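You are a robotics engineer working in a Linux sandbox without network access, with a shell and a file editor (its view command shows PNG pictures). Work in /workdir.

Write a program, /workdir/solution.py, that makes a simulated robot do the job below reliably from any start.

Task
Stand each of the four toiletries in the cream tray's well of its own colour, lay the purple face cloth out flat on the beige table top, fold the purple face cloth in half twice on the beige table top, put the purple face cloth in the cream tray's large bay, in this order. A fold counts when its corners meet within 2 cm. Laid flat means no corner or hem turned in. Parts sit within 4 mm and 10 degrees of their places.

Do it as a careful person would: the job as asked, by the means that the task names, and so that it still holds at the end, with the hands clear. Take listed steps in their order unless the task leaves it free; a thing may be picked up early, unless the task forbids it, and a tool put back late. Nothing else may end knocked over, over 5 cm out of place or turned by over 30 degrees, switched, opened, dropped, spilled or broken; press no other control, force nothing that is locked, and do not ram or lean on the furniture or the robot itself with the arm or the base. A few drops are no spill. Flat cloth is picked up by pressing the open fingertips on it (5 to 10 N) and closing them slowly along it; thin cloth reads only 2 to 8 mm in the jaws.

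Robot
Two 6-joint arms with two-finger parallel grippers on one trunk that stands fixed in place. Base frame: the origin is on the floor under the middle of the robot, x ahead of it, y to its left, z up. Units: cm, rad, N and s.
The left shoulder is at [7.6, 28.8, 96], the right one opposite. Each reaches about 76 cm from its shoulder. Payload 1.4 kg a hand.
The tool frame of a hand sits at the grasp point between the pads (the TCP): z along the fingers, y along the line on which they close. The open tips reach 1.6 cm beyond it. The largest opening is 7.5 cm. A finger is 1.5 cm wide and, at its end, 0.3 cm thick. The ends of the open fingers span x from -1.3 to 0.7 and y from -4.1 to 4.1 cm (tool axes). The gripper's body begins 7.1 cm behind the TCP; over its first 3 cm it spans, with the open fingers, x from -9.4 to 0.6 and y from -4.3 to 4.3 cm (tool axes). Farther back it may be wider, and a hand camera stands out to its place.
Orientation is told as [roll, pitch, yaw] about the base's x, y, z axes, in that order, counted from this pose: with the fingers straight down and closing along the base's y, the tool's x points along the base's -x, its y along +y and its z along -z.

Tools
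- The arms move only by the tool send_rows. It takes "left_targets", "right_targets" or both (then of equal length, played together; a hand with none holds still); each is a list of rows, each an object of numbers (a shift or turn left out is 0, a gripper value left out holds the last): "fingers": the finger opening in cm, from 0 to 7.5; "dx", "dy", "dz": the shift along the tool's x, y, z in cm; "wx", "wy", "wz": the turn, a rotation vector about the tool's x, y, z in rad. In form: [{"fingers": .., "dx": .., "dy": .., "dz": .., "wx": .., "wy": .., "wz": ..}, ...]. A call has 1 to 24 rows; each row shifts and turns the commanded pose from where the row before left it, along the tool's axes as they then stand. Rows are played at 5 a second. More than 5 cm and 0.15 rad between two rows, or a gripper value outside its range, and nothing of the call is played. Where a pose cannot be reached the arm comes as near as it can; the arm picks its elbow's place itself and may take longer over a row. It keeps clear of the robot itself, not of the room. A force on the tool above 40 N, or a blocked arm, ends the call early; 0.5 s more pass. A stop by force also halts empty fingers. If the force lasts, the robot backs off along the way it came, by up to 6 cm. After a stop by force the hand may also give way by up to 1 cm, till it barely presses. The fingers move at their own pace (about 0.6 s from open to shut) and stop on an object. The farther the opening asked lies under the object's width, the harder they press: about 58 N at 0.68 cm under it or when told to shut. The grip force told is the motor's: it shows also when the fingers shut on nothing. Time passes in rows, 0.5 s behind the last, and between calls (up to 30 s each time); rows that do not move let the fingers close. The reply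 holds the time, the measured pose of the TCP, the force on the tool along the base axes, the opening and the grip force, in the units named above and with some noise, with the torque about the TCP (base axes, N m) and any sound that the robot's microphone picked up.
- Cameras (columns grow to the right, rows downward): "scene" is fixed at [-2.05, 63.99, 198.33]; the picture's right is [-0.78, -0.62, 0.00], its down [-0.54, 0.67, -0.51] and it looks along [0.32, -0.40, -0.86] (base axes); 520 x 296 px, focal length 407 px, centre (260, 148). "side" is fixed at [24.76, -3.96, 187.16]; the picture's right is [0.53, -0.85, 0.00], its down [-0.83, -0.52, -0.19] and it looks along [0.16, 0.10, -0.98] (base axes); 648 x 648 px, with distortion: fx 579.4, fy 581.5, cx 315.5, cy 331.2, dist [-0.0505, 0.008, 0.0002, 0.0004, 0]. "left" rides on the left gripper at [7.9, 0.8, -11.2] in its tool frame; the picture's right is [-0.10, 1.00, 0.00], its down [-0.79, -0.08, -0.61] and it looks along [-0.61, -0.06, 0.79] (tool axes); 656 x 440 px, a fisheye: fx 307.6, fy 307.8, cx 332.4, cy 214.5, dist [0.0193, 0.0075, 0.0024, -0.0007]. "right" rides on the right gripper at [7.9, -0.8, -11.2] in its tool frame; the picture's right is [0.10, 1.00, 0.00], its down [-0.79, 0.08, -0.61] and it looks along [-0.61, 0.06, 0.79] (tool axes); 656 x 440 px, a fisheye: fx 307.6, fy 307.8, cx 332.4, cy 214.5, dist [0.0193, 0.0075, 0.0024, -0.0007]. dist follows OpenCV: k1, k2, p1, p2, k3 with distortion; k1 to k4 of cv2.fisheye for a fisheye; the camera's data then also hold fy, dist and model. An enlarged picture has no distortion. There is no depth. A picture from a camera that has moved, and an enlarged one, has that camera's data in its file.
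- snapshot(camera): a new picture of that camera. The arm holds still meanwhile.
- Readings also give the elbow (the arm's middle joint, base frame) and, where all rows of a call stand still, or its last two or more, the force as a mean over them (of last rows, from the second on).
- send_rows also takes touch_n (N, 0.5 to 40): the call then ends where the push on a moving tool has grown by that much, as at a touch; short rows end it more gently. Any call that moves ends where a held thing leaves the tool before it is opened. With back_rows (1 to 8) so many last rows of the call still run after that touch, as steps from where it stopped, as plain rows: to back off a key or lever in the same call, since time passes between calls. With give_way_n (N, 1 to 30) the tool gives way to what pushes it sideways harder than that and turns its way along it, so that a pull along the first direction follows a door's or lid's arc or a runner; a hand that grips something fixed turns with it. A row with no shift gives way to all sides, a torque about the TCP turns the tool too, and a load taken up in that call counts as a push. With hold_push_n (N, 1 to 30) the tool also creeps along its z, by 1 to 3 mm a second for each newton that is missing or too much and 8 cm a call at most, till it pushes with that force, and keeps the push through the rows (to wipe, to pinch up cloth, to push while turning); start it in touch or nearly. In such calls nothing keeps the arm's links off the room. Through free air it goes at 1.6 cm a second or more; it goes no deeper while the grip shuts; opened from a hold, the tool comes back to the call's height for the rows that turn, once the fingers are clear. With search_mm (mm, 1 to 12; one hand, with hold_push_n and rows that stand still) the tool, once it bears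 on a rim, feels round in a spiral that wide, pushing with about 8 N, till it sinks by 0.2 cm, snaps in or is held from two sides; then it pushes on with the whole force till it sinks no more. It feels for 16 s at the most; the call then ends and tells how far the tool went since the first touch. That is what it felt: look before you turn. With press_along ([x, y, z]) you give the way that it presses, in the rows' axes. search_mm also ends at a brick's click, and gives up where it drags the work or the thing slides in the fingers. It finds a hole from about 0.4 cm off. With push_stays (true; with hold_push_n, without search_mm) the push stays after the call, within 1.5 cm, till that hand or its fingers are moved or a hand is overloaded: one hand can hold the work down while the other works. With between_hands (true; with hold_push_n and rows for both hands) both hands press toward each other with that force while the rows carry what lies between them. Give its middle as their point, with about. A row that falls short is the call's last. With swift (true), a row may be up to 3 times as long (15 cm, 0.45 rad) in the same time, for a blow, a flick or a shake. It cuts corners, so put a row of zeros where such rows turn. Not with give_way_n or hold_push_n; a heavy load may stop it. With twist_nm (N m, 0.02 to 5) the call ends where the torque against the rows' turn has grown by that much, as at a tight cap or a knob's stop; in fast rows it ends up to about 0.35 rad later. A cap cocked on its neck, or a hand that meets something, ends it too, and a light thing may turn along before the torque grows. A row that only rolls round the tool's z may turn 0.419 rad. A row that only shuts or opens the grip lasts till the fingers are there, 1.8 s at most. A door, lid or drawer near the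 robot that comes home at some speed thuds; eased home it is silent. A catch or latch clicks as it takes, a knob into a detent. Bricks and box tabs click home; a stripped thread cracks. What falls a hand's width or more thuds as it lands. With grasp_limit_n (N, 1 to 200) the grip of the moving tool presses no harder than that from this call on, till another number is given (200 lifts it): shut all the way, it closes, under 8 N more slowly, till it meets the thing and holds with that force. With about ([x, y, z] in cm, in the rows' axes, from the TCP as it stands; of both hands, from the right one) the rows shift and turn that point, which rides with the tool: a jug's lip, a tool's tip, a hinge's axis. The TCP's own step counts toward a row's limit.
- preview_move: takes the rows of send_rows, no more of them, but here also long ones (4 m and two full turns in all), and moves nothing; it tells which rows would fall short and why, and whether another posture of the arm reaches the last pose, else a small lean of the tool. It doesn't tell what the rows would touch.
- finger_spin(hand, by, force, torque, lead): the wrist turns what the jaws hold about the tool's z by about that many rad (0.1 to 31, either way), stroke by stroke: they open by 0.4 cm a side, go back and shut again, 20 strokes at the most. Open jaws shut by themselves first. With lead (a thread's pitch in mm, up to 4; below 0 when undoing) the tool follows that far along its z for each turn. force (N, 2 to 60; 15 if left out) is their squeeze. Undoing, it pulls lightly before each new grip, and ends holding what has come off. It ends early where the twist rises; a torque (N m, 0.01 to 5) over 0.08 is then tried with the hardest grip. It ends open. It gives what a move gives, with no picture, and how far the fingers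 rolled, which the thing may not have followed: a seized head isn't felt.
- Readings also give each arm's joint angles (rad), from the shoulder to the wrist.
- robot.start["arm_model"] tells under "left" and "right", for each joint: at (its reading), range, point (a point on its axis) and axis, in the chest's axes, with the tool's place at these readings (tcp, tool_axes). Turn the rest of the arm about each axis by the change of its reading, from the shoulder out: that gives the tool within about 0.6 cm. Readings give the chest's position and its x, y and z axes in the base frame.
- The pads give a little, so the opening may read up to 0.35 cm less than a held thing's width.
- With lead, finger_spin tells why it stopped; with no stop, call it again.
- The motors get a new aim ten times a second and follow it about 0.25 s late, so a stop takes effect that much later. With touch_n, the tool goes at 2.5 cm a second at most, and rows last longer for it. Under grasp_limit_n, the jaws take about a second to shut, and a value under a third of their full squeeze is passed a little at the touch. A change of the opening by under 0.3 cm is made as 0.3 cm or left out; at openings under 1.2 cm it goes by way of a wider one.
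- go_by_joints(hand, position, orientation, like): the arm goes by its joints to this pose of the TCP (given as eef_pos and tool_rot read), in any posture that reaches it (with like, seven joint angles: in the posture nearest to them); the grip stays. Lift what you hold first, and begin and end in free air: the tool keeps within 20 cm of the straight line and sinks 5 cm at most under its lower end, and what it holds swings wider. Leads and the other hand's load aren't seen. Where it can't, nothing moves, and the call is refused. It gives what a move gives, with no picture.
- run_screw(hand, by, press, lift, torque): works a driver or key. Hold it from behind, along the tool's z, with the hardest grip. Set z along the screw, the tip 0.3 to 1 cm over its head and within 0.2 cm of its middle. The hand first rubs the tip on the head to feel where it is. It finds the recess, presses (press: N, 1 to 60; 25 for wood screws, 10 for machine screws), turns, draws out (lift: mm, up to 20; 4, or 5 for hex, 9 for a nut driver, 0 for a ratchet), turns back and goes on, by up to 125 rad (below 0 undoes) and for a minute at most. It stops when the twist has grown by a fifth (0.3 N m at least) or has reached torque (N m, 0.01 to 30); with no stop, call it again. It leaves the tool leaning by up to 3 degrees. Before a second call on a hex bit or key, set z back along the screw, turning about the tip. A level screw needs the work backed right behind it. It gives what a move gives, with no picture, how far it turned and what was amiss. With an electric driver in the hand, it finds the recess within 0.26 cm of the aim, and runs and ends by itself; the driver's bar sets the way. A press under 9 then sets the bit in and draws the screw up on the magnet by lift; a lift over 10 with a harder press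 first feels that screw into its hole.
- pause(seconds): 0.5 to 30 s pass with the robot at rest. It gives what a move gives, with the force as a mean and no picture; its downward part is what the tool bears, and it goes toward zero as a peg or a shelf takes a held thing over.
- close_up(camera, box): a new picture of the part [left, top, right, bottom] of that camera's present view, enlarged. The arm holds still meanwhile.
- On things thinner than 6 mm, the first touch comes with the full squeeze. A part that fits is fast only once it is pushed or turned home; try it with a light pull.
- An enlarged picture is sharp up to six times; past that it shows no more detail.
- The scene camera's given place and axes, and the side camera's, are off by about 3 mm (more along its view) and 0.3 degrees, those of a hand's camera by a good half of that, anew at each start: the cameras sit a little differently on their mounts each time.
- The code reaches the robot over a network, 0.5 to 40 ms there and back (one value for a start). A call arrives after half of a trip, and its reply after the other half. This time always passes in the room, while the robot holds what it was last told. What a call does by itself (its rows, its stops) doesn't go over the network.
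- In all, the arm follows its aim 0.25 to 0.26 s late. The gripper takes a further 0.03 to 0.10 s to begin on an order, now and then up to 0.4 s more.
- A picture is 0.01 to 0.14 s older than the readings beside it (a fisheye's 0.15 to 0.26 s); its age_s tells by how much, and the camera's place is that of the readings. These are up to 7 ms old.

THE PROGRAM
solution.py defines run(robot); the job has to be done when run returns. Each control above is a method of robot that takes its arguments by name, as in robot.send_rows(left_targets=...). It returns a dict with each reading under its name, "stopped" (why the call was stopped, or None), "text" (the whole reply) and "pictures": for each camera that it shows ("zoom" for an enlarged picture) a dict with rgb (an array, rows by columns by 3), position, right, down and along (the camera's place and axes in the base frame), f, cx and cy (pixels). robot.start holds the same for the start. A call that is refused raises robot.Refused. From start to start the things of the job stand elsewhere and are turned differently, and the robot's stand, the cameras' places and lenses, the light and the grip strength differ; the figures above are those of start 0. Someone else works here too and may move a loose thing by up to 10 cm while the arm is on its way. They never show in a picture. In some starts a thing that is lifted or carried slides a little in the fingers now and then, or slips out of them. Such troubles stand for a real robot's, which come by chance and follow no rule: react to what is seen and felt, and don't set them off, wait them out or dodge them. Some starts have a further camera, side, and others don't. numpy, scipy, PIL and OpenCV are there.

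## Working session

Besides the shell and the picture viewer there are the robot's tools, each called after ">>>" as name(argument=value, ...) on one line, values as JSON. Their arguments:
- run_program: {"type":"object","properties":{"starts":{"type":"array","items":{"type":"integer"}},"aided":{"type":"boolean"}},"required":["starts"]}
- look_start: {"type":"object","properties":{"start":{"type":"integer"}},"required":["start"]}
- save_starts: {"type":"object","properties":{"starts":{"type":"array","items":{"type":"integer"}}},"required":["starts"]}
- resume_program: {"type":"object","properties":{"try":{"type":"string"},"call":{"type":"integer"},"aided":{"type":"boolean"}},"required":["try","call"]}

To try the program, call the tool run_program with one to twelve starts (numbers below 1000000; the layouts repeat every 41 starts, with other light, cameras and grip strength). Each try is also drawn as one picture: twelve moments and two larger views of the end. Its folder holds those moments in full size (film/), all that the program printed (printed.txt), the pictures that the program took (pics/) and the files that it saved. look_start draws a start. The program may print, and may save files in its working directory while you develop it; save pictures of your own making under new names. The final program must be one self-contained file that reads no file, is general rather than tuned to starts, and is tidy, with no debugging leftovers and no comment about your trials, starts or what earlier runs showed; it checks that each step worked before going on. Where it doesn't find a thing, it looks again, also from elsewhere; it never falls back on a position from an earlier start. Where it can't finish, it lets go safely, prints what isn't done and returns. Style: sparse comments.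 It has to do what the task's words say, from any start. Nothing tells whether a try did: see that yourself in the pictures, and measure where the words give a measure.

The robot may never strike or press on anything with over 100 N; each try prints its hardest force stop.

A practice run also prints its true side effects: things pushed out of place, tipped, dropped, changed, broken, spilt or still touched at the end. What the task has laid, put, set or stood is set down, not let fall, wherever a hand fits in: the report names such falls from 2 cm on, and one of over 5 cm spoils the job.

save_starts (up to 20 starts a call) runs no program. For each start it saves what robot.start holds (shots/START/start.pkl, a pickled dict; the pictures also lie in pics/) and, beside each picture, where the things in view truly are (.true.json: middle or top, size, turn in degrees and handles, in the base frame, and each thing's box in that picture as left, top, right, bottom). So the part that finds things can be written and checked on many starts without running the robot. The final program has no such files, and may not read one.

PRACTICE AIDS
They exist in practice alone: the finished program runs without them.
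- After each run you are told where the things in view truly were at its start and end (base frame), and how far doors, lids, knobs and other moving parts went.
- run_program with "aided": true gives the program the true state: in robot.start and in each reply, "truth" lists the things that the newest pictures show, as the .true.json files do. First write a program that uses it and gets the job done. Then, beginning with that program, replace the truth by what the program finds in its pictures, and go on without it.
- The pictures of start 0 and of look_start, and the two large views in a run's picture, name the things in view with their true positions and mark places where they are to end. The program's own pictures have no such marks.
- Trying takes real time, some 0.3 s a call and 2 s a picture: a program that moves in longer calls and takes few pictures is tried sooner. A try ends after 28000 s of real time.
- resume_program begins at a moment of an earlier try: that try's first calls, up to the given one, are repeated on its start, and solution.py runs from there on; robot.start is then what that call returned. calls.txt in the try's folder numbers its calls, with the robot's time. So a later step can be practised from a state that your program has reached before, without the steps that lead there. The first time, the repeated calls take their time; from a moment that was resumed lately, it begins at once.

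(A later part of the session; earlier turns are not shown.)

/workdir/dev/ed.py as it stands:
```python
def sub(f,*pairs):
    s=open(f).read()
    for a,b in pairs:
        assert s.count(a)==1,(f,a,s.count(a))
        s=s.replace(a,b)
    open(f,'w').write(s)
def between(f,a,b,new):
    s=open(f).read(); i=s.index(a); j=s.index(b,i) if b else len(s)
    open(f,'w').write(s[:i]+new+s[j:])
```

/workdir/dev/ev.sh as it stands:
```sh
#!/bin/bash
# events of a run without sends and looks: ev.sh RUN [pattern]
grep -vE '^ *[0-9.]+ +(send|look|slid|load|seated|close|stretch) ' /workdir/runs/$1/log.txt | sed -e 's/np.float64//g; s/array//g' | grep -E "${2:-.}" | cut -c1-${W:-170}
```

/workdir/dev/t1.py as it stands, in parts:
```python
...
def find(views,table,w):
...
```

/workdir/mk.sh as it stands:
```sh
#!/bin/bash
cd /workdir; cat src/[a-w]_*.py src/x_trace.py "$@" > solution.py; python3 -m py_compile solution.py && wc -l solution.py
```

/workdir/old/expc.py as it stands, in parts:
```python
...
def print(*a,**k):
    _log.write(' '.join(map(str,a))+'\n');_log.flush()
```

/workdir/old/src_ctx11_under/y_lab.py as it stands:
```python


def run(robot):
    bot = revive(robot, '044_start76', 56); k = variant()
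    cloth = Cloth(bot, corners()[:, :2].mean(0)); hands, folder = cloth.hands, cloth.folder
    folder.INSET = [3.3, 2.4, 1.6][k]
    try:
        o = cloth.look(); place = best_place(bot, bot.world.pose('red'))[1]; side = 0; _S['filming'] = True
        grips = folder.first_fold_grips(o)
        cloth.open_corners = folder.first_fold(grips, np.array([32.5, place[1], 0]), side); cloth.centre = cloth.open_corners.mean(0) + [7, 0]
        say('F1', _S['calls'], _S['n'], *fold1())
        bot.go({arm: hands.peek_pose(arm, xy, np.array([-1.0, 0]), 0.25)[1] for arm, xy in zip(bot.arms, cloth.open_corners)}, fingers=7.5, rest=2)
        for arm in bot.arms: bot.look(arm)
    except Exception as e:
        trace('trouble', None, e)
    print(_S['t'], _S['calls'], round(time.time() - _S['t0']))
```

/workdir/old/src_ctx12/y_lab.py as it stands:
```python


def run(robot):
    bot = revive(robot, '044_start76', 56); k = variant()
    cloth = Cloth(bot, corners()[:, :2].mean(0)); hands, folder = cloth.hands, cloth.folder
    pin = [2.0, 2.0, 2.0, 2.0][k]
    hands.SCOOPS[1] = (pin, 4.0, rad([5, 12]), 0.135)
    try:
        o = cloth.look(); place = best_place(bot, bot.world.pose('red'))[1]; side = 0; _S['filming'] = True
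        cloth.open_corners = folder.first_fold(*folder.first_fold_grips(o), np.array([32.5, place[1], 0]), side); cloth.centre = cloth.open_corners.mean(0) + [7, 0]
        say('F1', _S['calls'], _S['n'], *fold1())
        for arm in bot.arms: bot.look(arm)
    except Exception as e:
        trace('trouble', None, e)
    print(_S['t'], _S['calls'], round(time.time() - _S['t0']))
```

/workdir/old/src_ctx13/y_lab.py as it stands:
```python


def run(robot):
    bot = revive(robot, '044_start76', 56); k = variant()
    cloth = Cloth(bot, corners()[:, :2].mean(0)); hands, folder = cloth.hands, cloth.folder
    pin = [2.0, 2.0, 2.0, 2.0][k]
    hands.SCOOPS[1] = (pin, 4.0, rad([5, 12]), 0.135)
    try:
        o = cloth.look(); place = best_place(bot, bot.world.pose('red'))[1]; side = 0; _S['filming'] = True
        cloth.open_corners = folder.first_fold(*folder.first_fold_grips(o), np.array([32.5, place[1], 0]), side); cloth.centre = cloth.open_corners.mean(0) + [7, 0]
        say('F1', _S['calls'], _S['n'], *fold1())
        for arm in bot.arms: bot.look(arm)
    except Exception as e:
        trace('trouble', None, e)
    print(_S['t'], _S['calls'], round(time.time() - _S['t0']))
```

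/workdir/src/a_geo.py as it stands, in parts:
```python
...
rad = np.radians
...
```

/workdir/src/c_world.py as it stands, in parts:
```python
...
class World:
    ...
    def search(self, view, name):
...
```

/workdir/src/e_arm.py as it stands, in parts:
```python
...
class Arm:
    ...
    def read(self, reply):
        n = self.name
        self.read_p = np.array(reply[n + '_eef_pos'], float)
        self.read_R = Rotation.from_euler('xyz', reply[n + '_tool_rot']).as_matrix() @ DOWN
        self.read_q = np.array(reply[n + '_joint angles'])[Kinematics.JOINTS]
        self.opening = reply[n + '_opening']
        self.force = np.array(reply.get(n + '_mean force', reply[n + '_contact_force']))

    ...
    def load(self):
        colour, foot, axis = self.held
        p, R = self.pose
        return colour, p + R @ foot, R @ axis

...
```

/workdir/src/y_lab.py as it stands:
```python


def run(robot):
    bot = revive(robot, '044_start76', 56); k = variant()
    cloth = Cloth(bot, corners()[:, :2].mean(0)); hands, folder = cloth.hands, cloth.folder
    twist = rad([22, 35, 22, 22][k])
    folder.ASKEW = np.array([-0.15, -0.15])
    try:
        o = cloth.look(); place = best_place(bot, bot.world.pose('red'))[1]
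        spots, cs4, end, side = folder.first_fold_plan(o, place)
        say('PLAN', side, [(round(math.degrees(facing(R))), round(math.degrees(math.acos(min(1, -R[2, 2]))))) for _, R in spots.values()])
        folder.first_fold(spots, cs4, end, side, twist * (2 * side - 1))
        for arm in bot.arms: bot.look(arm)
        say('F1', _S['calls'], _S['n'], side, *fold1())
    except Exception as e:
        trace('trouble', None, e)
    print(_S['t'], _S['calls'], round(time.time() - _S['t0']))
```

>>> resume_program(try="044_start76", call=56, aided=true)

```text
start 76: the program ran to its end; ended at 120 s after 15 calls; force stops 0; side effects: none; picture: runs/057_start76/film.png
truly, at the start (base frame, cm): cream shower kit tray middle [39.2, 40.5, 75.7], turned -92.0 degrees; shower gel bottle middle [36.5, -30.9, 79.8], turned -109.0 degrees; shampoo bottle middle [39.0, -23.3, 79.3], turned -109.0 degrees; hand cream jar middle [31.4, -20.8, 76.9], turned -109.0 degrees; deodorant stick middle [28.9, -28.3, 78.1], turned -109.0 degrees; purple face cloth middle [58.8, -30.9, 75.8], its own corners [[58.9, -29.1, 74.3], [70.1, -24.6, 74.3], [53.0, -39.1, 74.3], [43.4, -26.6, 74.4]], 40% lying open; beige table top top [59.5, 18.0, 74.0], turned -90.0 degrees; cream tray's large bay top [39.4, 44.8, 74.4], turned -92.0 degrees; red toiletry tray middle [34.0, -25.8, 74.6], turned -109.0 degrees; glass cleaner spray middle [42.8, -59.0, 99.0], turned -6.0 degrees; glass cleaner trigger middle [39.4, -58.6, 108.2], turned to -0.0 degrees (shut 0.0, open 20.0); sanitiser trigger middle [52.4, -57.8, 108.2], turned to -0.0 degrees (shut 0.0, open 20.0); sanitiser spray middle [55.8, -58.1, 99.0], turned -5.0 degrees
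truly, at the end (base frame, cm): cream shower kit tray middle [39.2, 40.5, 75.7], turned -92.0 degrees; shower gel bottle middle [36.5, -30.9, 79.8], turned -109.0 degrees; shampoo bottle middle [39.0, -23.3, 79.3], turned -109.0 degrees; hand cream jar middle [31.4, -20.8, 76.9], turned -109.0 degrees; deodorant stick middle [28.9, -28.3, 78.1], turned -109.0 degrees; purple face cloth middle [39.8, 4.6, 74.6], its own corners [[34.1, 20.0, 74.4], [34.8, -9.7, 74.3], [32.3, -10.9, 74.6], [31.7, 18.7, 75.2]], 55% lying open; beige table top top [59.5, 18.0, 74.0], turned -90.0 degrees; cream tray's large bay top [39.4, 44.8, 74.4], turned -92.0 degrees; red toiletry tray middle [34.0, -25.8, 74.6], turned -109.0 degrees; leaflet middle [76.5, 20.6, 87.3], turned -84.0 degrees
truly, parts that move: glass cleaner trigger turns from 0 (shut) to 20 (open) degrees: -0 at the start, -0 to -0 on the way, -0 at the end; sanitiser trigger turns from 0 (shut) to 20 (open) degrees: -0 at the start, -0 to -0 on the way, -0 at the end
119.7 15 77
```

```bash
cd /workdir; W=220 dev/ev.sh 057_start76 'PLAN|MID|F1|TROUBLE|PINCH'
```

```text
 98.5 PLAN 0 [(-91, 0), (89, 0)]
104.7  MID [('l', 'aim', 0.09, 'tip', 0.35, -1.8, 7.45), ('r', 'aim', 0.15, 'tip', 0.66, 2.1, 7.51)] sides [29.4  29.21] z [75.2 74.5 75.  74.3] view 4
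109.9  PINCH [('l', 0.41, [0.3, 0.1, 74.2], [0.0, -1.0, 10.0], -113, 0), ('r', 0.38, [-0.1, 0.0, 74.1], [0.0, 0.0, 8.0], 67, 0)]
109.9  MID [('l', 'aim', 0.09, 'tip', 0.38, -2.0, 0.41), ('r', 'aim', 0.15, 'tip', 0.02, 2.4, 0.38)] sides [26.4 26. ] z [75.2 74.5 74.9 74.3] view 4
119.7 F1 15 6 0 [[-2.4, -1.2, 75.2, 74.4], [-2.5, -1.1, 74.6, 74.3]] hems 29.6 29.7 idx [3 2 0 1]
```

```bash
cd /workdir && python - <<'E'
exec(open('dev/ed.py').read())
sub('src/y_lab.py',("twist = rad([22, 35, 22, 22][k])","twist, off = [(22, -0.75), (22, -1.2), (22, -1.6)][k]; twist = rad(twist)"),("np.array([-0.15, -0.15])","np.array([off, off])"))
E
rm -rf view/lock*; ./mk.sh src/y_lab.py
```

```text
2673 solution.py
```

>>> resume_program(try="044_start76", call=56, aided=true)

```text
start 76: the program ran to its end; ended at 120 s after 15 calls; force stops 0; side effects: none; picture: runs/058_start76/film.png
truly, at the start (base frame, cm): cream shower kit tray middle [39.2, 40.5, 75.7], turned -92.0 degrees; shower gel bottle middle [36.5, -30.9, 79.8], turned -109.0 degrees; shampoo bottle middle [39.0, -23.3, 79.3], turned -109.0 degrees; hand cream jar middle [31.4, -20.8, 76.9], turned -109.0 degrees; deodorant stick middle [28.9, -28.3, 78.1], turned -109.0 degrees; purple face cloth middle [58.8, -30.9, 75.8], its own corners [[58.9, -29.1, 74.3], [70.1, -24.6, 74.3], [53.0, -39.1, 74.3], [43.4, -26.6, 74.4]], 40% lying open; beige table top top [59.5, 18.0, 74.0], turned -90.0 degrees; cream tray's large bay top [39.4, 44.8, 74.4], turned -92.0 degrees; red toiletry tray middle [34.0, -25.8, 74.6], turned -109.0 degrees; glass cleaner spray middle [42.8, -59.0, 99.0], turned -6.0 degrees; glass cleaner trigger middle [39.4, -58.6, 108.2], turned to -0.0 degrees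 (shut 0.0, open 20.0); sanitiser trigger middle [52.4, -57.8, 108.2], turned to -0.0 degrees (shut 0.0, open 20.0); sanitiser spray middle [55.8, -58.1, 99.0], turned -5.0 degrees
truly, at the end (base frame, cm): cream shower kit tray middle [39.2, 40.5, 75.7], turned -92.0 degrees; shower gel bottle middle [36.5, -30.9, 79.8], turned -109.0 degrees; shampoo bottle middle [39.0, -23.3, 79.3], turned -109.0 degrees; hand cream jar middle [31.4, -20.8, 76.9], turned -109.0 degrees; deodorant stick middle [28.9, -28.3, 78.1], turned -109.0 degrees; purple face cloth middle [39.7, 4.9, 74.6], its own corners [[32.9, 20.4, 74.3], [33.4, -9.2, 74.3], [32.8, -10.6, 74.8], [33.3, 19.0, 75.5]], 52% lying open; beige table top top [59.5, 18.0, 74.0], turned -90.0 degrees; cream tray's large bay top [39.4, 44.8, 74.4], turned -92.0 degrees; red toiletry tray middle [34.0, -25.8, 74.6], turned -109.0 degrees; leaflet middle [76.5, 20.6, 87.3], turned -84.0 degrees
truly, parts that move: glass cleaner trigger turns from 0 (shut) to 20 (open) degrees: -0 at the start, -0 to -0 on the way, -0 at the end; sanitiser trigger turns from 0 (shut) to 20 (open) degrees: -0 at the start, -0 to -0 on the way, -0 at the end
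119.8 15 91
```

>>> resume_program(try="044_start76", call=56, aided=true)

```text
start 76: the program ran to its end; ended at 120 s after 15 calls; force stops 0; side effects: none; picture: runs/059_start76/film.png
truly, at the start (base frame, cm): cream shower kit tray middle [39.2, 40.5, 75.7], turned -92.0 degrees; shower gel bottle middle [36.5, -30.9, 79.8], turned -109.0 degrees; shampoo bottle middle [39.0, -23.3, 79.3], turned -109.0 degrees; hand cream jar middle [31.4, -20.8, 76.9], turned -109.0 degrees; deodorant stick middle [28.9, -28.3, 78.1], turned -109.0 degrees; purple face cloth middle [58.8, -30.9, 75.8], its own corners [[58.9, -29.1, 74.3], [70.1, -24.6, 74.3], [53.0, -39.1, 74.3], [43.4, -26.6, 74.4]], 40% lying open; beige table top top [59.5, 18.0, 74.0], turned -90.0 degrees; cream tray's large bay top [39.4, 44.8, 74.4], turned -92.0 degrees; red toiletry tray middle [34.0, -25.8, 74.6], turned -109.0 degrees; glass cleaner spray middle [42.8, -59.0, 99.0], turned -6.0 degrees; glass cleaner trigger middle [39.4, -58.6, 108.2], turned to -0.0 degrees (shut 0.0, open 20.0); sanitiser trigger middle [52.4, -57.8, 108.2], turned to -0.0 degrees (shut 0.0, open 20.0); sanitiser spray middle [55.8, -58.1, 99.0], turned -5.0 degrees
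truly, at the end (base frame, cm): cream shower kit tray middle [39.2, 40.5, 75.7], turned -92.0 degrees; shower gel bottle middle [36.5, -30.9, 79.8], turned -109.0 degrees; shampoo bottle middle [39.0, -23.3, 79.3], turned -109.0 degrees; hand cream jar middle [31.4, -20.8, 76.9], turned -109.0 degrees; deodorant stick middle [28.9, -28.3, 78.1], turned -109.0 degrees; purple face cloth middle [39.9, 4.8, 74.7], its own corners [[33.0, 20.6, 74.3], [32.6, -9.1, 74.3], [34.0, -10.9, 75.0], [33.7, 18.5, 75.7]], 52% lying open; beige table top top [59.5, 18.0, 74.0], turned -90.0 degrees; cream tray's large bay top [39.4, 44.8, 74.4], turned -92.0 degrees; red toiletry tray middle [34.0, -25.8, 74.6], turned -109.0 degrees; leaflet middle [76.5, 20.6, 87.3], turned -84.0 degrees
truly, parts that move: glass cleaner trigger turns from 0 (shut) to 20 (open) degrees: -0 at the start, -0 to -0 on the way, -0 at the end; sanitiser trigger turns from 0 (shut) to 20 (open) degrees: -0 at the start, -0 to -0 on the way, -0 at the end
120.0 15 80
```

>>> resume_program(try="044_start76", call=56, aided=true)

```text
start 76: the program ran to its end; ended at 122 s after 15 calls; force stops 0; side effects: none; picture: runs/060_start76/film.png
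truly, at the start (base frame, cm): cream shower kit tray middle [39.2, 40.5, 75.7], turned -92.0 degrees; shower gel bottle middle [36.5, -30.9, 79.8], turned -109.0 degrees; shampoo bottle middle [39.0, -23.3, 79.3], turned -109.0 degrees; hand cream jar middle [31.4, -20.8, 76.9], turned -109.0 degrees; deodorant stick middle [28.9, -28.3, 78.1], turned -109.0 degrees; purple face cloth middle [58.8, -30.9, 75.8], its own corners [[58.9, -29.1, 74.3], [70.1, -24.6, 74.3], [53.0, -39.1, 74.3], [43.4, -26.6, 74.4]], 40% lying open; beige table top top [59.5, 18.0, 74.0], turned -90.0 degrees; cream tray's large bay top [39.4, 44.8, 74.4], turned -92.0 degrees; red toiletry tray middle [34.0, -25.8, 74.6], turned -109.0 degrees; glass cleaner spray middle [42.8, -59.0, 99.0], turned -6.0 degrees; glass cleaner trigger middle [39.4, -58.6, 108.2], turned to -0.0 degrees (shut 0.0, open 20.0); sanitiser trigger middle [52.4, -57.8, 108.2], turned to -0.0 degrees (shut 0.0, open 20.0); sanitiser spray middle [55.8, -58.1, 99.0], turned -5.0 degrees
truly, at the end (base frame, cm): cream shower kit tray middle [39.2, 40.5, 75.7], turned -92.0 degrees; shower gel bottle middle [36.5, -30.9, 79.8], turned -109.0 degrees; shampoo bottle middle [39.0, -23.3, 79.3], turned -109.0 degrees; hand cream jar middle [31.4, -20.8, 76.9], turned -109.0 degrees; deodorant stick middle [28.9, -28.3, 78.1], turned -109.0 degrees; purple face cloth middle [40.1, 4.6, 74.8], its own corners [[37.4, 19.9, 74.3], [38.9, -9.4, 74.3], [34.0, -10.8, 74.6], [33.5, 18.5, 76.5]], 47% lying open; beige table top top [59.5, 18.0, 74.0], turned -90.0 degrees; cream tray's large bay top [39.4, 44.8, 74.4], turned -92.0 degrees; red toiletry tray middle [34.0, -25.8, 74.6], turned -109.0 degrees; leaflet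 middle [76.5, 20.6, 87.3], turned -84.0 degrees
truly, parts that move: glass cleaner trigger turns from 0 (shut) to 20 (open) degrees: -0 at the start, -0 to -0 on the way, -0 at the end; sanitiser trigger turns from 0 (shut) to 20 (open) degrees: -0 at the start, -0 to -0 on the way, -0 at the end
121.3 15 79
```

```bash
cd /workdir; for r in 058 059 060; do W=220 dev/ev.sh ${r}_start76 'MID|F1|TROUBLE' | tail -2; done
```

```text
109.8  MID [('l', 'aim', -0.49, 'tip', -0.15, -2.0, 0.41), ('r', 'aim', -0.45, 'tip', -0.47, 2.3, 0.4)] sides [26.3 26.4] z [75.2 74.6 74.9 74.3] view 4
119.8 F1 15 6 0 [[0.4, -1.4, 75.5, 74.3], [-0.6, -1.4, 74.8, 74.3]] hems 29.6 29.6 idx [3 2 0 1]
110.0  MID [('l', 'aim', -0.93, 'tip', -0.53, -2.1, 0.4), ('r', 'aim', -0.85, 'tip', -0.92, 2.5, 0.38)] sides [26.4 26.5] z [75.2 74.6 74.9 74.3] view 4
120.0 F1 15 6 0 [[0.7, -2.1, 75.7, 74.3], [1.4, -1.8, 75.0, 74.3]] hems 29.4 29.7 idx [3 2 0 1]
110.6  MID [('l', 'aim', -1.39, 'tip', -1.06, -2.0, 0.41), ('r', 'aim', -1.25, 'tip', -1.35, 2.5, 0.38)] sides [26.5 26. ] z [75.2 74.5 75.  74.3] view 4
121.3 F1 15 6 0 [[-4.0, -1.2, 76.5, 74.3], [-5.0, -1.1, 74.6, 74.3]] hems 29.3 29.3 idx [3 2 0 1]
```

```bash
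cd /workdir && grep -n -B8 -m1 "did not get all layers" runs/056_start123/log.txt | cut -c1-210; grep -n -B8 -m1 "did not get all layers" runs/056_start142/log.txt | cut -c1-210;  W=200 dev/ev.sh 056_start123 'SCOOP|TROUBLE|laid|bay|STAGE' | tail -14; grep -n "SCOOP" runs/041_start6/log.txt | cut -c1-200; grep -n "def scoop" -A28 old/src_ctx9/i_hands.py
```

```text
259-348.8   send 202 [('l', 12, [36.61, 5.39, 81.83], 7.51, [2.0, -2.0, -1.0])] 
260-348.8  look 57 left [] set() kit [49.52 29.49  3.4 ] red [ 37.35 -32.95   0.01] sl [ 0.   0.  -0.   0.   0.1 -0.1] real 898
261-350.0   send 204 [('l', 2, [37.0, 5.82, 80.74], 5.99, [-1.0, 1.0, 1.0])] 
262-351.9   send 205 [('l', 7, [37.14, 5.63, 76.66], 5.98, [-9.0, 5.0, 20.0])] 
263-353.2   send 206 [('l', 11, [37.29, 5.96, 76.56], 3.74, [0.0, 1.0, -1.0])] stopped in row 4 (left hand): the force on the tool passed its limit at 40 N (the readings are from after the 
264-353.2  SCOOP [('l', 3.74, 1.3, 0, 30, [0.0, 1.0, -1.0])] [[30.9, 5.9, 74.3], [31.9, 5.1, 76.4], [31.4, 6.4, 76.0], [31.6, 6.9, 74.7]]
265-354.4   send 207 [('l', 3, [37.29, 6.28, 77.23], 6.01, [1.0, -5.0, -1.0])] 
266-355.5   send 208 [('l', 3, [37.21, 7.52, 83.22], 6.05, [0.0, -1.0, -4.0])] 
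267:355.5 TROUBLE 208 the fingers did not get all layers 
252-332.0   send 203 [('l', 1, [33.43, 20.88, 82.38], 7.5, [1.0, -0.0, -0.0])] 
253-332.0  look 51 left [] set() kit [34.96 59.26  4.92] red [ 29.9  -13.57  -0.1 ] sl [-0.  0.  0.  0.  0.  0.] real 895
254-333.2   send 205 [('l', 2, [33.27, 20.86, 80.84], 6.0, [1.0, -1.0, 0.0])] 
255-334.9   send 206 [('l', 6, [33.0, 20.91, 76.49], 5.98, [-9.0, 7.0, 31.0])] 
256-335.8   send 207 [('l', 11, [33.09, 20.83, 76.75], 5.97, [-2.0, 0.0, 2.0])] stopped in row 2 (left hand): the force on the tool passed its limit at 47 N (the readings are from after the 
257-335.8  SCOOP [('l', 5.97, 1.3, 89, 0, [-2.0, 0.0, 2.0])] [[33.1, 27.3, 74.3], [32.0, 25.6, 76.3], [32.7, 27.2, 75.3], [33.9, 27.9, 74.8]]
258-336.9   send 208 [('l', 3, [31.7, 20.9, 76.77], 5.96, [2.0, 0.0, -0.0])] 
259-338.1   send 209 [('l', 3, [30.91, 20.95, 83.35], 5.97, [-0.0, 2.0, -4.0])] 
260:338.1 TROUBLE 209 the fingers did not get all layers 
436.9 STAGE 266 2 2 1 [0.5, 0.7, 1.2, 1.2, 1.4, 1.8] [[31.0, 6.1, 74.3], [31.9, 5.3, 76.4], [31.5, 6.6, 75.9], [31.7, 7.1, 74.8]]
450.9  SCOOP [('l', 3.73, 1.2, 0, 30, [1.0, -0.0, 0.0])] [[31.0, 6.1, 74.3], [31.9, 5.3, 76.5], [31.5, 6.6, 76.0], [31.7, 7.1, 74.8]]
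453.2 TROUBLE 277 the fingers did not get all layers 
498.9 TROUBLE 307 the blue one is not where it was 
521.4 TROUBLE 319 the blue one is not where it was 
544.0 TROUBLE 331 the blue one is not where it was 
569.1 TROUBLE 343 the blue one is not where it was 
593.9 TROUBLE 355 the blue one is not where it was 
618.2 TROUBLE 367 the blue one is not where it was 
643.2 TROUBLE 379 the blue one is not where it was 
676.8 TROUBLE 393 the blue one is not where it was 
712.0 TROUBLE 407 the blue one is not where it was 
736.5 TROUBLE 419 the blue one is not where it was 
769.6 TROUBLE 433 the blue one is not where it was 
18:410.8  SCOOP left 0.86 shift -0.2 facing -89 lean 0 [-2.  0.  8.] [[30.8, -15.6, 75.2], [29.2, -14.7, 75.0], [29.5, -13.7, 74.3], [30.5, -14.2, 76.9]]
172:    def scoop(self, arm, edge, inward, R, layers):
173-        """Takes hold of all layers at a hem: one finger pins them while the other comes in along the table top."""
174-        bot, depth = self.bot, 1.5
175-        pin, opening, rolls, least = self.SCOOPS[layers]
176-        view = self.hover({arm: (edge + (pin - opening / 2) * inward, rolled(R, inward, rolls[0]))})[arm]
177-        shift = hem_shift(view, edge, inward)
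178-        if shift is None:
179-            raise Trouble('the cloth has shifted')
180-        xy = edge + (shift + pin - opening / 2) * inward
181-
182-        def pose(xy, z, share):
183-            roll = rolls[0] + share * (rolls[1] - rolls[0])
184-            return by_tip(lifted(xy, z + max(opening * (1 - share), 1) / 2 * math.sin(roll)), rolled(R, inward, roll))
185-
186-        bot.play({arm: [pose(xy, 78.2, 0)]}, step=2.5, fingers=opening, rest=1)
187-        aim = xy - yielding(arm, xy, depth)
188-        bot.play({arm: [pose(xy, 75.4, 0), pose(xy, 74.4, 0), pose(aim, TABLE_Z - depth, 0)]}, step=1.5, rest=1, press=True)
189-        for share, rest in ((0.5, 1), (1.0, 2)):
190-            way = [pose(aim + inward * share * opening / 2, TABLE_Z - depth, share)]
191-            bot.play({arm: way}, step=2.5, fingers=opening * (1 - share), rest=rest, press=True)
192-        trace('scoop', bot, arm, shift, R)
193-        if arm.opening < least:
194-            raise Trouble('the fingers did not get all layers')
195-
196-    def reaching(self, arm, tip, yaw):
197-        """The pose with the fingertips at `tip`, facing `yaw`, that leans the least; None if there is none."""
198-        heading, leans = arm.heading(tip), np.arange(0, 1.0, 0.03)
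199-        p, R = by_tip(tip, aimed(heading, leans, heading + np.clip(wrap(yaw - heading), -1.85, 1.85)))
200-        q, margin = arm.kin.inverse(p, R)
```

```bash
cd /workdir && cat > /tmp/sc.py <<'E'
import glob,re,ast,math
for f in sorted(glob.glob('runs/0[3-5]*/log.txt')):
    L=open(f).read().replace('np.float64','').split('\n')
    for i,l in enumerate(L):
        if ' SCOOP' in l:
            S=[x for x in L[max(0,i-5):i] if ' send ' in x]
            out=[]
            for s in S:
                m=re.search(r'\[\(.*\)\]',s)
                try: a=ast.literal_eval(m.group(0))
                except Exception: continue
                if len(a)==1: out.append((a[0],'stopped' in s))
            d=[o for o in out if o[0][2][2]<78]
            if not d: continue
            a=d[0][0]; b=(6,30 if a[0]=='l' else -30)
            print(f[5:17],a[0],'r %.0f'%math.hypot(a[2][0]-b[0],a[2][1]-b[1]),[(o[0][3],round(o[0][2][2],1),int(o[0][4][2]),'S' if o[1] else '') for o in d], re.sub(r'\[\[.*','',l[l.find('SCOOP')+6:])[:48])
E
python /tmp/sc.py | awk '!s[substr($0,13)]++' | cut -c1-190 | tail -62
```

```text
030_start6/l l r 29 [(4.97, 75.9, 12, ''), (2.47, 75.8, 13, ''), (0.47, 75.8, 13, '')] left 0.47 shift 0.03 facing -2 lean 0 [-0.  4. 1
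033_start6/l l r 32 [(4.99, 76.0, 11, ''), (2.52, 75.9, 13, ''), (0.65, 76.0, 12, '')] left 0.65 shift 0.05 facing -8 lean 0 [-0.  3. 1
035_start6/l l r 32 [(5.04, 75.9, 13, ''), (2.47, 75.7, 11, ''), (0.44, 75.9, 14, '')] left 0.44 shift 0.01 facing 4 lean 0 [-1.  4. 14
036_start6/l l r 33 [(4.99, 75.9, 11, ''), (2.52, 75.8, 11, ''), (0.47, 75.9, 11, '')] left 0.47 shift -0.03 facing 2 lean 0 [-2.  3. 1
039_start6/l l r 45 [(6.97, 76.6, 8, ''), (3.48, 76.3, 8, ''), (0.86, 76.7, 9, '')] left 0.86 shift -0.26 facing -89 lean 0 [-2.  2.
040_start6/l l r 43 [(2.96, 76.1, 11, ''), (0.57, 76.0, 8, '')] left 0.57 shift -0.01 facing 0 lean 0 [-0.  1.  
041_start6/l l r 45 [(2.81, 76.3, 8, ''), (0.86, 76.5, 8, '')] left 0.86 shift -0.2 facing -89 lean 0 [-2.  0. 
042_start51/ l r 35 [(5.0, 75.7, 8, ''), (2.5, 75.6, 8, ''), (0.67, 75.6, 11, '')] left 0.67 shift -0.06 facing 1 lean 0 [-2.  3. 1
042_start51/ l r 45 [(5.98, 76.6, 13, ''), (3.98, 76.7, 0, 'S'), (0.5, 76.2, 8, '')] left 0.5 shift -0.44 facing -97 lean 25 [-2.  2.
042_start51/ l r 48 [(5.99, 76.6, 6, ''), (2.99, 76.6, 1, 'S'), (0.67, 76.1, 7, '')] left 0.67 shift -0.4 facing -101 lean 0 [-2.  2.
042_start51/ l r 50 [(5.96, 76.7, 5, ''), (4.07, 76.5, 1, 'S'), (0.61, 76.2, 7, '')] left 0.61 shift -0.33 facing -101 lean 5 [-1.  0
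042_start51/ l r 51 [(5.99, 76.8, 6, ''), (3.02, 76.2, 10, ''), (0.63, 76.9, 2, 'S')] left 0.63 shift -0.29 facing -103 lean 10 [-2.  
042_start51/ l r 51 [(5.99, 76.7, 8, ''), (4.48, 76.8, 1, 'S'), (0.61, 76.2, 7, '')] left 0.61 shift -0.3 facing -103 lean 10 [-2. -0
042_start51/ l r 53 [(5.99, 76.8, 8, ''), (3.02, 76.3, 10, ''), (0.74, 76.4, 5, '')] left 0.74 shift -0.24 facing -104 lean 15 [-1.  
042_start53/ l r 44 [(4.95, 75.9, 5, ''), (2.48, 75.9, 5, ''), (0.73, 76.0, 7, '')] left 0.73 shift 0.15 facing 0 lean 0 [-2.  1.  7
042_start53/ l r 25 [(5.94, 76.5, 31, ''), (4.88, 76.5, -4, 'S'), (3.63, 76.4, -1, 'S')] left 3.63 shift -0.28 facing -86 lean 0 [ 1.  0.
042_start57/ l r 46 [(4.98, 76.1, 8, ''), (2.53, 76.0, 7, ''), (0.43, 76.2, 8, '')] left 0.43 shift 0.12 facing 3 lean 10 [-3.  1.  
042_start57/ l r 27 [(5.99, 76.6, 0, 'S'), (3.0, 76.2, 13, ''), (0.99, 76.4, 13, '')] left 0.99 shift -0.35 facing 8 lean 0 [-0.  2. 1
042_start69/ r r 33 [(5.0, 75.9, 12, ''), (2.51, 75.9, 10, ''), (0.78, 76.0, 11, '')] right 0.78 shift 0.0 facing 1 lean 0 [-0. -2. 11
042_start69/ l r 36 [(5.99, 76.8, 12, ''), (3.0, 76.2, 16, ''), (0.38, 75.9, 8, '')] left 0.38 shift -0.02 facing -89 lean 0 [-2. -2.
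042_start69/ l r 39 [(5.97, 76.7, 11, ''), (2.97, 76.3, -1, 'S'), (0.24, 75.8, 8, '')] left 0.24 shift -0.09 facing -94 lean 0 [-2. -0.
042_start69/ l r 41 [(5.99, 76.7, 10, ''), (3.81, 76.3, 2, 'S'), (0.35, 76.0, 7, '')] left 0.35 shift 0.03 facing -96 lean 0 [-2. -1. 
042_start69/ l r 43 [(5.99, 76.6, 10, ''), (3.02, 76.1, 15, ''), (0.57, 76.2, 9, '')] left 0.57 shift 0.06 facing -100 lean 0 [-3.  1.
042_start69/ l r 45 [(5.94, 76.6, 7, ''), (3.05, 76.3, 2, 'S'), (0.46, 76.2, 8, '')] left 0.46 shift -0.47 facing -103 lean 0 [-3.  1
043_start35/ l r 34 [(4.99, 75.9, 11, ''), (2.53, 75.8, 10, ''), (0.81, 75.8, 10, '')] left 0.81 shift 0.09 facing 1 lean 0 [ 0.  3. 10
044_start76/ l r 34 [(5.0, 75.9, 11, ''), (2.5, 75.8, 10, ''), (0.65, 75.8, 11, '')] left 0.65 shift 0.0 facing 2 lean 0 [-0.  3. 11.
044_start76/ l r 43 [(5.98, 76.8, 9, ''), (3.67, 76.6, -1, 'S'), (0.67, 76.5, 9, '')] left 0.67 shift -0.05 facing -87 lean 0 [-3.  0.
044_start92/ l r 37 [(4.98, 75.7, 9, ''), (2.49, 75.6, 9, ''), (0.45, 75.7, 10, '')] left 0.45 shift -0.0 facing 0 lean 0 [ 1.  2. 10
044_start92/ l r 46 [(5.97, 76.8, 7, ''), (3.0, 76.6, 0, 'S'), (0.72, 76.3, 8, '')] left 0.72 shift -0.07 facing -88 lean 0 [-2. -0.
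044_start93/ l r 35 [(5.0, 75.9, 11, ''), (2.51, 75.8, 9, ''), (0.73, 75.8, 10, '')] left 0.73 shift 0.01 facing 1 lean 0 [-3.  3. 10
044_start93/ l r 44 [(5.98, 76.9, 10, ''), (4.91, 76.9, 1, 'S'), (0.89, 76.4, 8, '')] left 0.89 shift -0.06 facing -88 lean 0 [-2.  0.
045_start76/ l r 33 [(5.06, 75.9, 12, ''), (2.48, 75.8, 13, ''), (0.67, 75.8, 11, '')] left 0.67 shift -0.01 facing 22 lean 0 [-2.  3. 
047_start76/ l r 35 [(5.0, 75.9, 10, ''), (2.52, 75.8, 10, ''), (0.61, 75.9, 10, '')] left 0.61 shift 0.02 facing 6 lean 0 [ 1.  2. 10
052_start76/ l r 35 [(4.99, 75.9, 10, ''), (2.5, 75.8, 11, ''), (0.49, 75.8, 11, '')] left 0.49 shift -0.02 facing 0 lean 0 [-2.  3. 1
053_start76/ l r 35 [(5.0, 75.9, 10, ''), (2.5, 75.8, 9, ''), (0.7, 75.8, 11, '')] left 0.7 shift 0.0 facing 0 lean 0 [ 1.  2. 11.]
056_start123 r r 33 [(4.95, 76.0, 10, ''), (0.81, 75.8, 12, '')] [('r', 0.81, 2.6, 0, 0, [0.0, -3.0, 12.0])] 
056_start123 l r 40 [(5.98, 76.7, 20, ''), (3.74, 76.6, -1, 'S')] [('l', 3.74, 1.3, 0, 30, [0.0, 1.0, -1.0])] 
056_start123 l r 39 [(5.99, 76.8, 0, 'S')] [('l', 5.99, 1.4, 0, 30, [0.0, 0.0, -0.0])] 
056_start123 l r 39 [(5.98, 76.7, 22, ''), (5.27, 76.7, 1, 'S')] [('l', 5.27, 1.0, 0, 30, [-0.0, -1.0, 1.0])] 
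056_start123 l r 39 [(5.96, 76.7, 22, ''), (5.26, 76.7, 1, 'S')] [('l', 5.26, 1.0, 0, 30, [-0.0, -1.0, 1.0])] 
056_start123 l r 39 [(5.94, 76.7, 21, ''), (3.73, 76.5, 1, 'S')] [('l', 3.73, 1.1, 0, 30, [0.0, 1.0, 1.0])] 
056_start123 l r 39 [(5.98, 76.7, 22, ''), (3.73, 76.6, 0, 'S')] [('l', 3.73, 1.2, 0, 30, [1.0, -0.0, 0.0])] 
056_start128 r r 37 [(5.0, 75.8, 9, ''), (0.59, 75.9, 10, '')] [('r', 0.59, 2.9, 0, 0, [-2.0, -3.0, 10.0])] 
056_start128 l r 37 [(6.0, 76.7, 11, ''), (4.5, 76.8, 1, 'S')] [('l', 4.5, 1.7, -91, 0, [-0.0, -0.0, 1.0])] 
056_start128 l r 38 [(5.99, 76.7, 11, ''), (0.68, 76.2, 1, 'S')] [('l', 0.68, 3.6, -90, 0, [-0.0, -0.0, 1.0])] 
056_start128 l r 39 [(5.97, 76.7, 11, ''), (0.32, 75.9, 7, '')] [('l', 0.32, 5.0, -93, 0, [-3.0, 1.0, 7.0])] 
056_start133 r r 37 [(4.97, 76.0, 9, ''), (0.69, 76.0, 9, '')] [('r', 0.69, 2.9, 1, 0, [-0.0, -3.0, 9.0])] 
056_start142 l r 45 [(4.99, 75.9, 5, ''), (0.42, 76.0, 6, '')] [('l', 0.42, 2.3, -2, 5, [1.0, -3.0, 6.0])] 
056_start142 l r 28 [(5.98, 76.5, 31, ''), (5.97, 76.8, 2, 'S')] [('l', 5.97, 1.3, 89, 0, [-2.0, 0.0, 2.0])] 
056_start142 l r 28 [(5.95, 76.4, 35, ''), (5.94, 76.8, 3, 'S')] [('l', 5.94, 1.2, 89, 0, [-1.0, 1.0, 3.0])] 
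056_start142 l r 29 [(6.0, 76.7, 0, 'S')] [('l', 6.0, 1.4, 89, 0, [0.0, -0.0, 0.0])] 
056_start142 l r 29 [(5.98, 76.5, 31, ''), (5.95, 76.8, 3, 'S')] [('l', 5.95, 1.1, 89, 0, [-2.0, 1.0, 3.0])] 
056_start142 l r 28 [(5.93, 76.5, 33, ''), (5.91, 76.8, 1, 'S')] [('l', 5.91, 1.3, 90, 0, [0.0, 1.0, 1.0])] 
056_start142 l r 28 [(5.98, 76.5, 31, ''), (5.93, 76.7, 6, 'S')] [('l', 5.93, 0.9, 90, 0, [-0.0, 1.0, 6.0])] 
056_start142 l r 28 [(5.98, 76.5, 31, ''), (5.97, 76.7, 2, 'S')] [('l', 5.97, 1.2, 89, 0, [-2.0, 1.0, 2.0])] 
056_start142 l r 28 [(5.98, 76.7, 1, 'S')] [('l', 5.98, 1.4, 90, 0, [-0.0, 1.0, 1.0])] 
```

```bash
cd /workdir && export OMP_NUM_THREADS=1 && cat > /tmp/b.py <<'E'
import pickle,glob,numpy as np
last=None
for f in sorted(glob.glob('runs/056_start123/v*.pkl')):
    d=pickle.load(open(f,'rb')); t=d['T'].get('shower gel bottle')
    c=np.round(t['centre'],1)
    if last is None or np.abs(c-last).max()>0.15: print(f[-8:],d['calls'],d['arm'],d['pose'][0].round(1),c,t.get('tilt'))
    last=c
E
python /tmp/b.py; grep -n "def clearance" -A32 src/c_world.py; grep -n " send 2[5-9][0-9] \| send 30[0-9]" runs/056_start123/log.txt | cut -c1-150 | sed -n '18,50p'
```

```text
v001.pkl 3 left [20.9 45.4 97.9] [ 41.4 -29.9  79.8] 0
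v029.pkl 106 right [43.2 16.7 87.3] [43.  16.4 85.1] 2
v030.pkl 112 right [42.8 15.9 84.4] [42.6 15.7 82.1] 1
v031.pkl 119 right [42.9 15.6 88.3] [42.5 15.6 79.8] 0
v058.pkl 210 left [ 28.2  13.8 101. ] [42.6 16.9 80.2] 15
v074.pkl 265 left [ 28.2  13.9 101.1] [42.7 17.1 80.3] 18
167:    def clearance(self, points, ignore=()):
168-        """Distance from each point to the nearest thing above the table top."""
169-        xy, z = points[..., :2], points[..., 2]
170-
171-        def prism(aside, top):
172-            return norm(np.maximum(np.stack([aside, z - top], -1), 0)) + np.minimum(np.maximum(aside, z - top), 0)
173-
174-        gaps = [prism(xy[..., 0] - PLATE[0], PLATE[2]), self.from_leaflet(xy, z)]
175-        beside = within(self.pose('table'), xy) + TABLE_SIZE / 2
176-        gaps += [prism(np.maximum(beside[..., 1] + 5, 8 - beside[..., 0]), 88), prism(np.maximum(beside[..., 1] + 11, 17.5 - beside[..., 0]), 114)]
177-        if 'kit' in self.known:
178-            local = within(self.pose('kit'), xy)
179-            walls = np.minimum(np.abs(box_distance(local, KIT_HALF - 0.15)), box_distance(local - [5.75, 0], [0, KIT_HALF[1]]))
180-            gaps.append(prism(walls - 0.15, RIM_Z))
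181-        if 'red' in self.known and 'red' not in ignore:
182-            gaps.append(prism(box_distance(within(self.pose('red'), xy), RED_HALF), 75.2))
183-        for colour, (foot, axis) in self.toiletries().items():
184-            if colour not in ignore:
185-                (r, h, _), along = TOILETRIES[colour], (points - foot) @ axis
186-                gaps.append(box_distance(np.stack([norm(points - foot - along[..., None] * axis), along - h / 2], -1), [r, h / 2]))
187-        return np.min(gaps, 0)
188-
189-    def search(self, view, name):
190-        corner = self.pose('table')[:2] - TABLE_SIZE / 2
191-        grid = corner + np.stack(np.mgrid[0:66:0.25, 0:121:0.25], -1)
192-        near = (norm(grid - view.origin[:2]) < 42)
193-
194-        def flat(image, z):
195-            return np.nan_to_num(view.at(image, lifted(grid, z))) * near
196-
197-        def coarse(m, sigma=2.0):
198-            return blur(m, sigma)[::4, ::4]
199-
365:453.2   send 277 [('l', 3, [36.88, 7.61, 83.22], 6.01, [2.0, -1.0, -3.0])] 
367:456.1   send 278 [('r', 11, [31.1, -32.34, 98.03], 7.51, [-3.0, -0.0, -1.0])] 
369:458.6   send 280 [('r', 8, [37.15, -25.2, 82.76], 7.51, [1.0, -0.0, 1.0])] 
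371:460.3   send 282 [('r', 5, [37.02, -25.05, 76.26], 3.04, [0.0, -1.0, 1.0])] 
372:461.8   send 283 [('r', 2, [36.97, -25.05, 76.21], 0.23, [-2.0, -0.0, 1.0])] 
374:463.8   send 284 [('r', 7, [35.66, -19.31, 76.22], 0.23, [-3.0, -2.0, 2.0])] 
375:464.9   send 285 [('r', 2, [35.71, -18.96, 76.19], 3.53, [-0.0, -1.0, 0.0])] 
376:466.0   send 286 [('r', 3, [35.54, -19.04, 82.8], 3.53, [1.0, -1.0, -0.0])] 
378:468.2   send 288 [('r', 7, [30.58, -27.79, 98.04], 7.51, [-1.0, 0.0, -2.0])] 
380:471.1   send 290 [('l', 10, [32.6, 27.6, 98.14], 7.51, [-1.0, -1.0, -0.0])] 
386:473.6   send 292 [('l', 7, [36.64, 12.42, 97.99], 7.51, [-4.0, 2.0, -2.0])] 
389:477.8   send 294 [('l', 16, [40.45, 22.4, 97.94], 7.51, [-1.0, 0.0, -1.0])] 
392:480.5   send 296 [('l', 9, [37.0, 18.23, 97.99], 7.51, [-1.0, 1.0, -2.0])] 
394:481.9   send 298 [('r', 3, [31.95, -25.12, 98.16], 7.51, [-3.0, -1.0, -2.0])] 
396:485.4   send 300 [('l', 13, [16.29, 45.84, 98.85], 7.51, [2.0, 1.0, 1.0])] 
397:487.6   send 301 [('r', 8, [31.45, -7.85, 97.98], 7.51, [-2.0, -2.0, -2.0])] 
399:492.4   send 303 [('r', 17, [16.7, -45.95, 98.93], 7.51, [0.0, 2.0, 0.0])] 
400:496.1   send 304 [('l', 15, [32.08, 21.85, 98.16], 7.51, [-4.0, 2.0, -2.0])] 
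403:498.9   send 306 [('l', 7, [43.32, 18.83, 89.01], 6.61, [0.0, 0.0, 1.0])] 
406:500.7   send 308 [('l', 5, [37.34, 20.53, 97.33], 7.51, [0.0, -0.0, -1.0])] 
```

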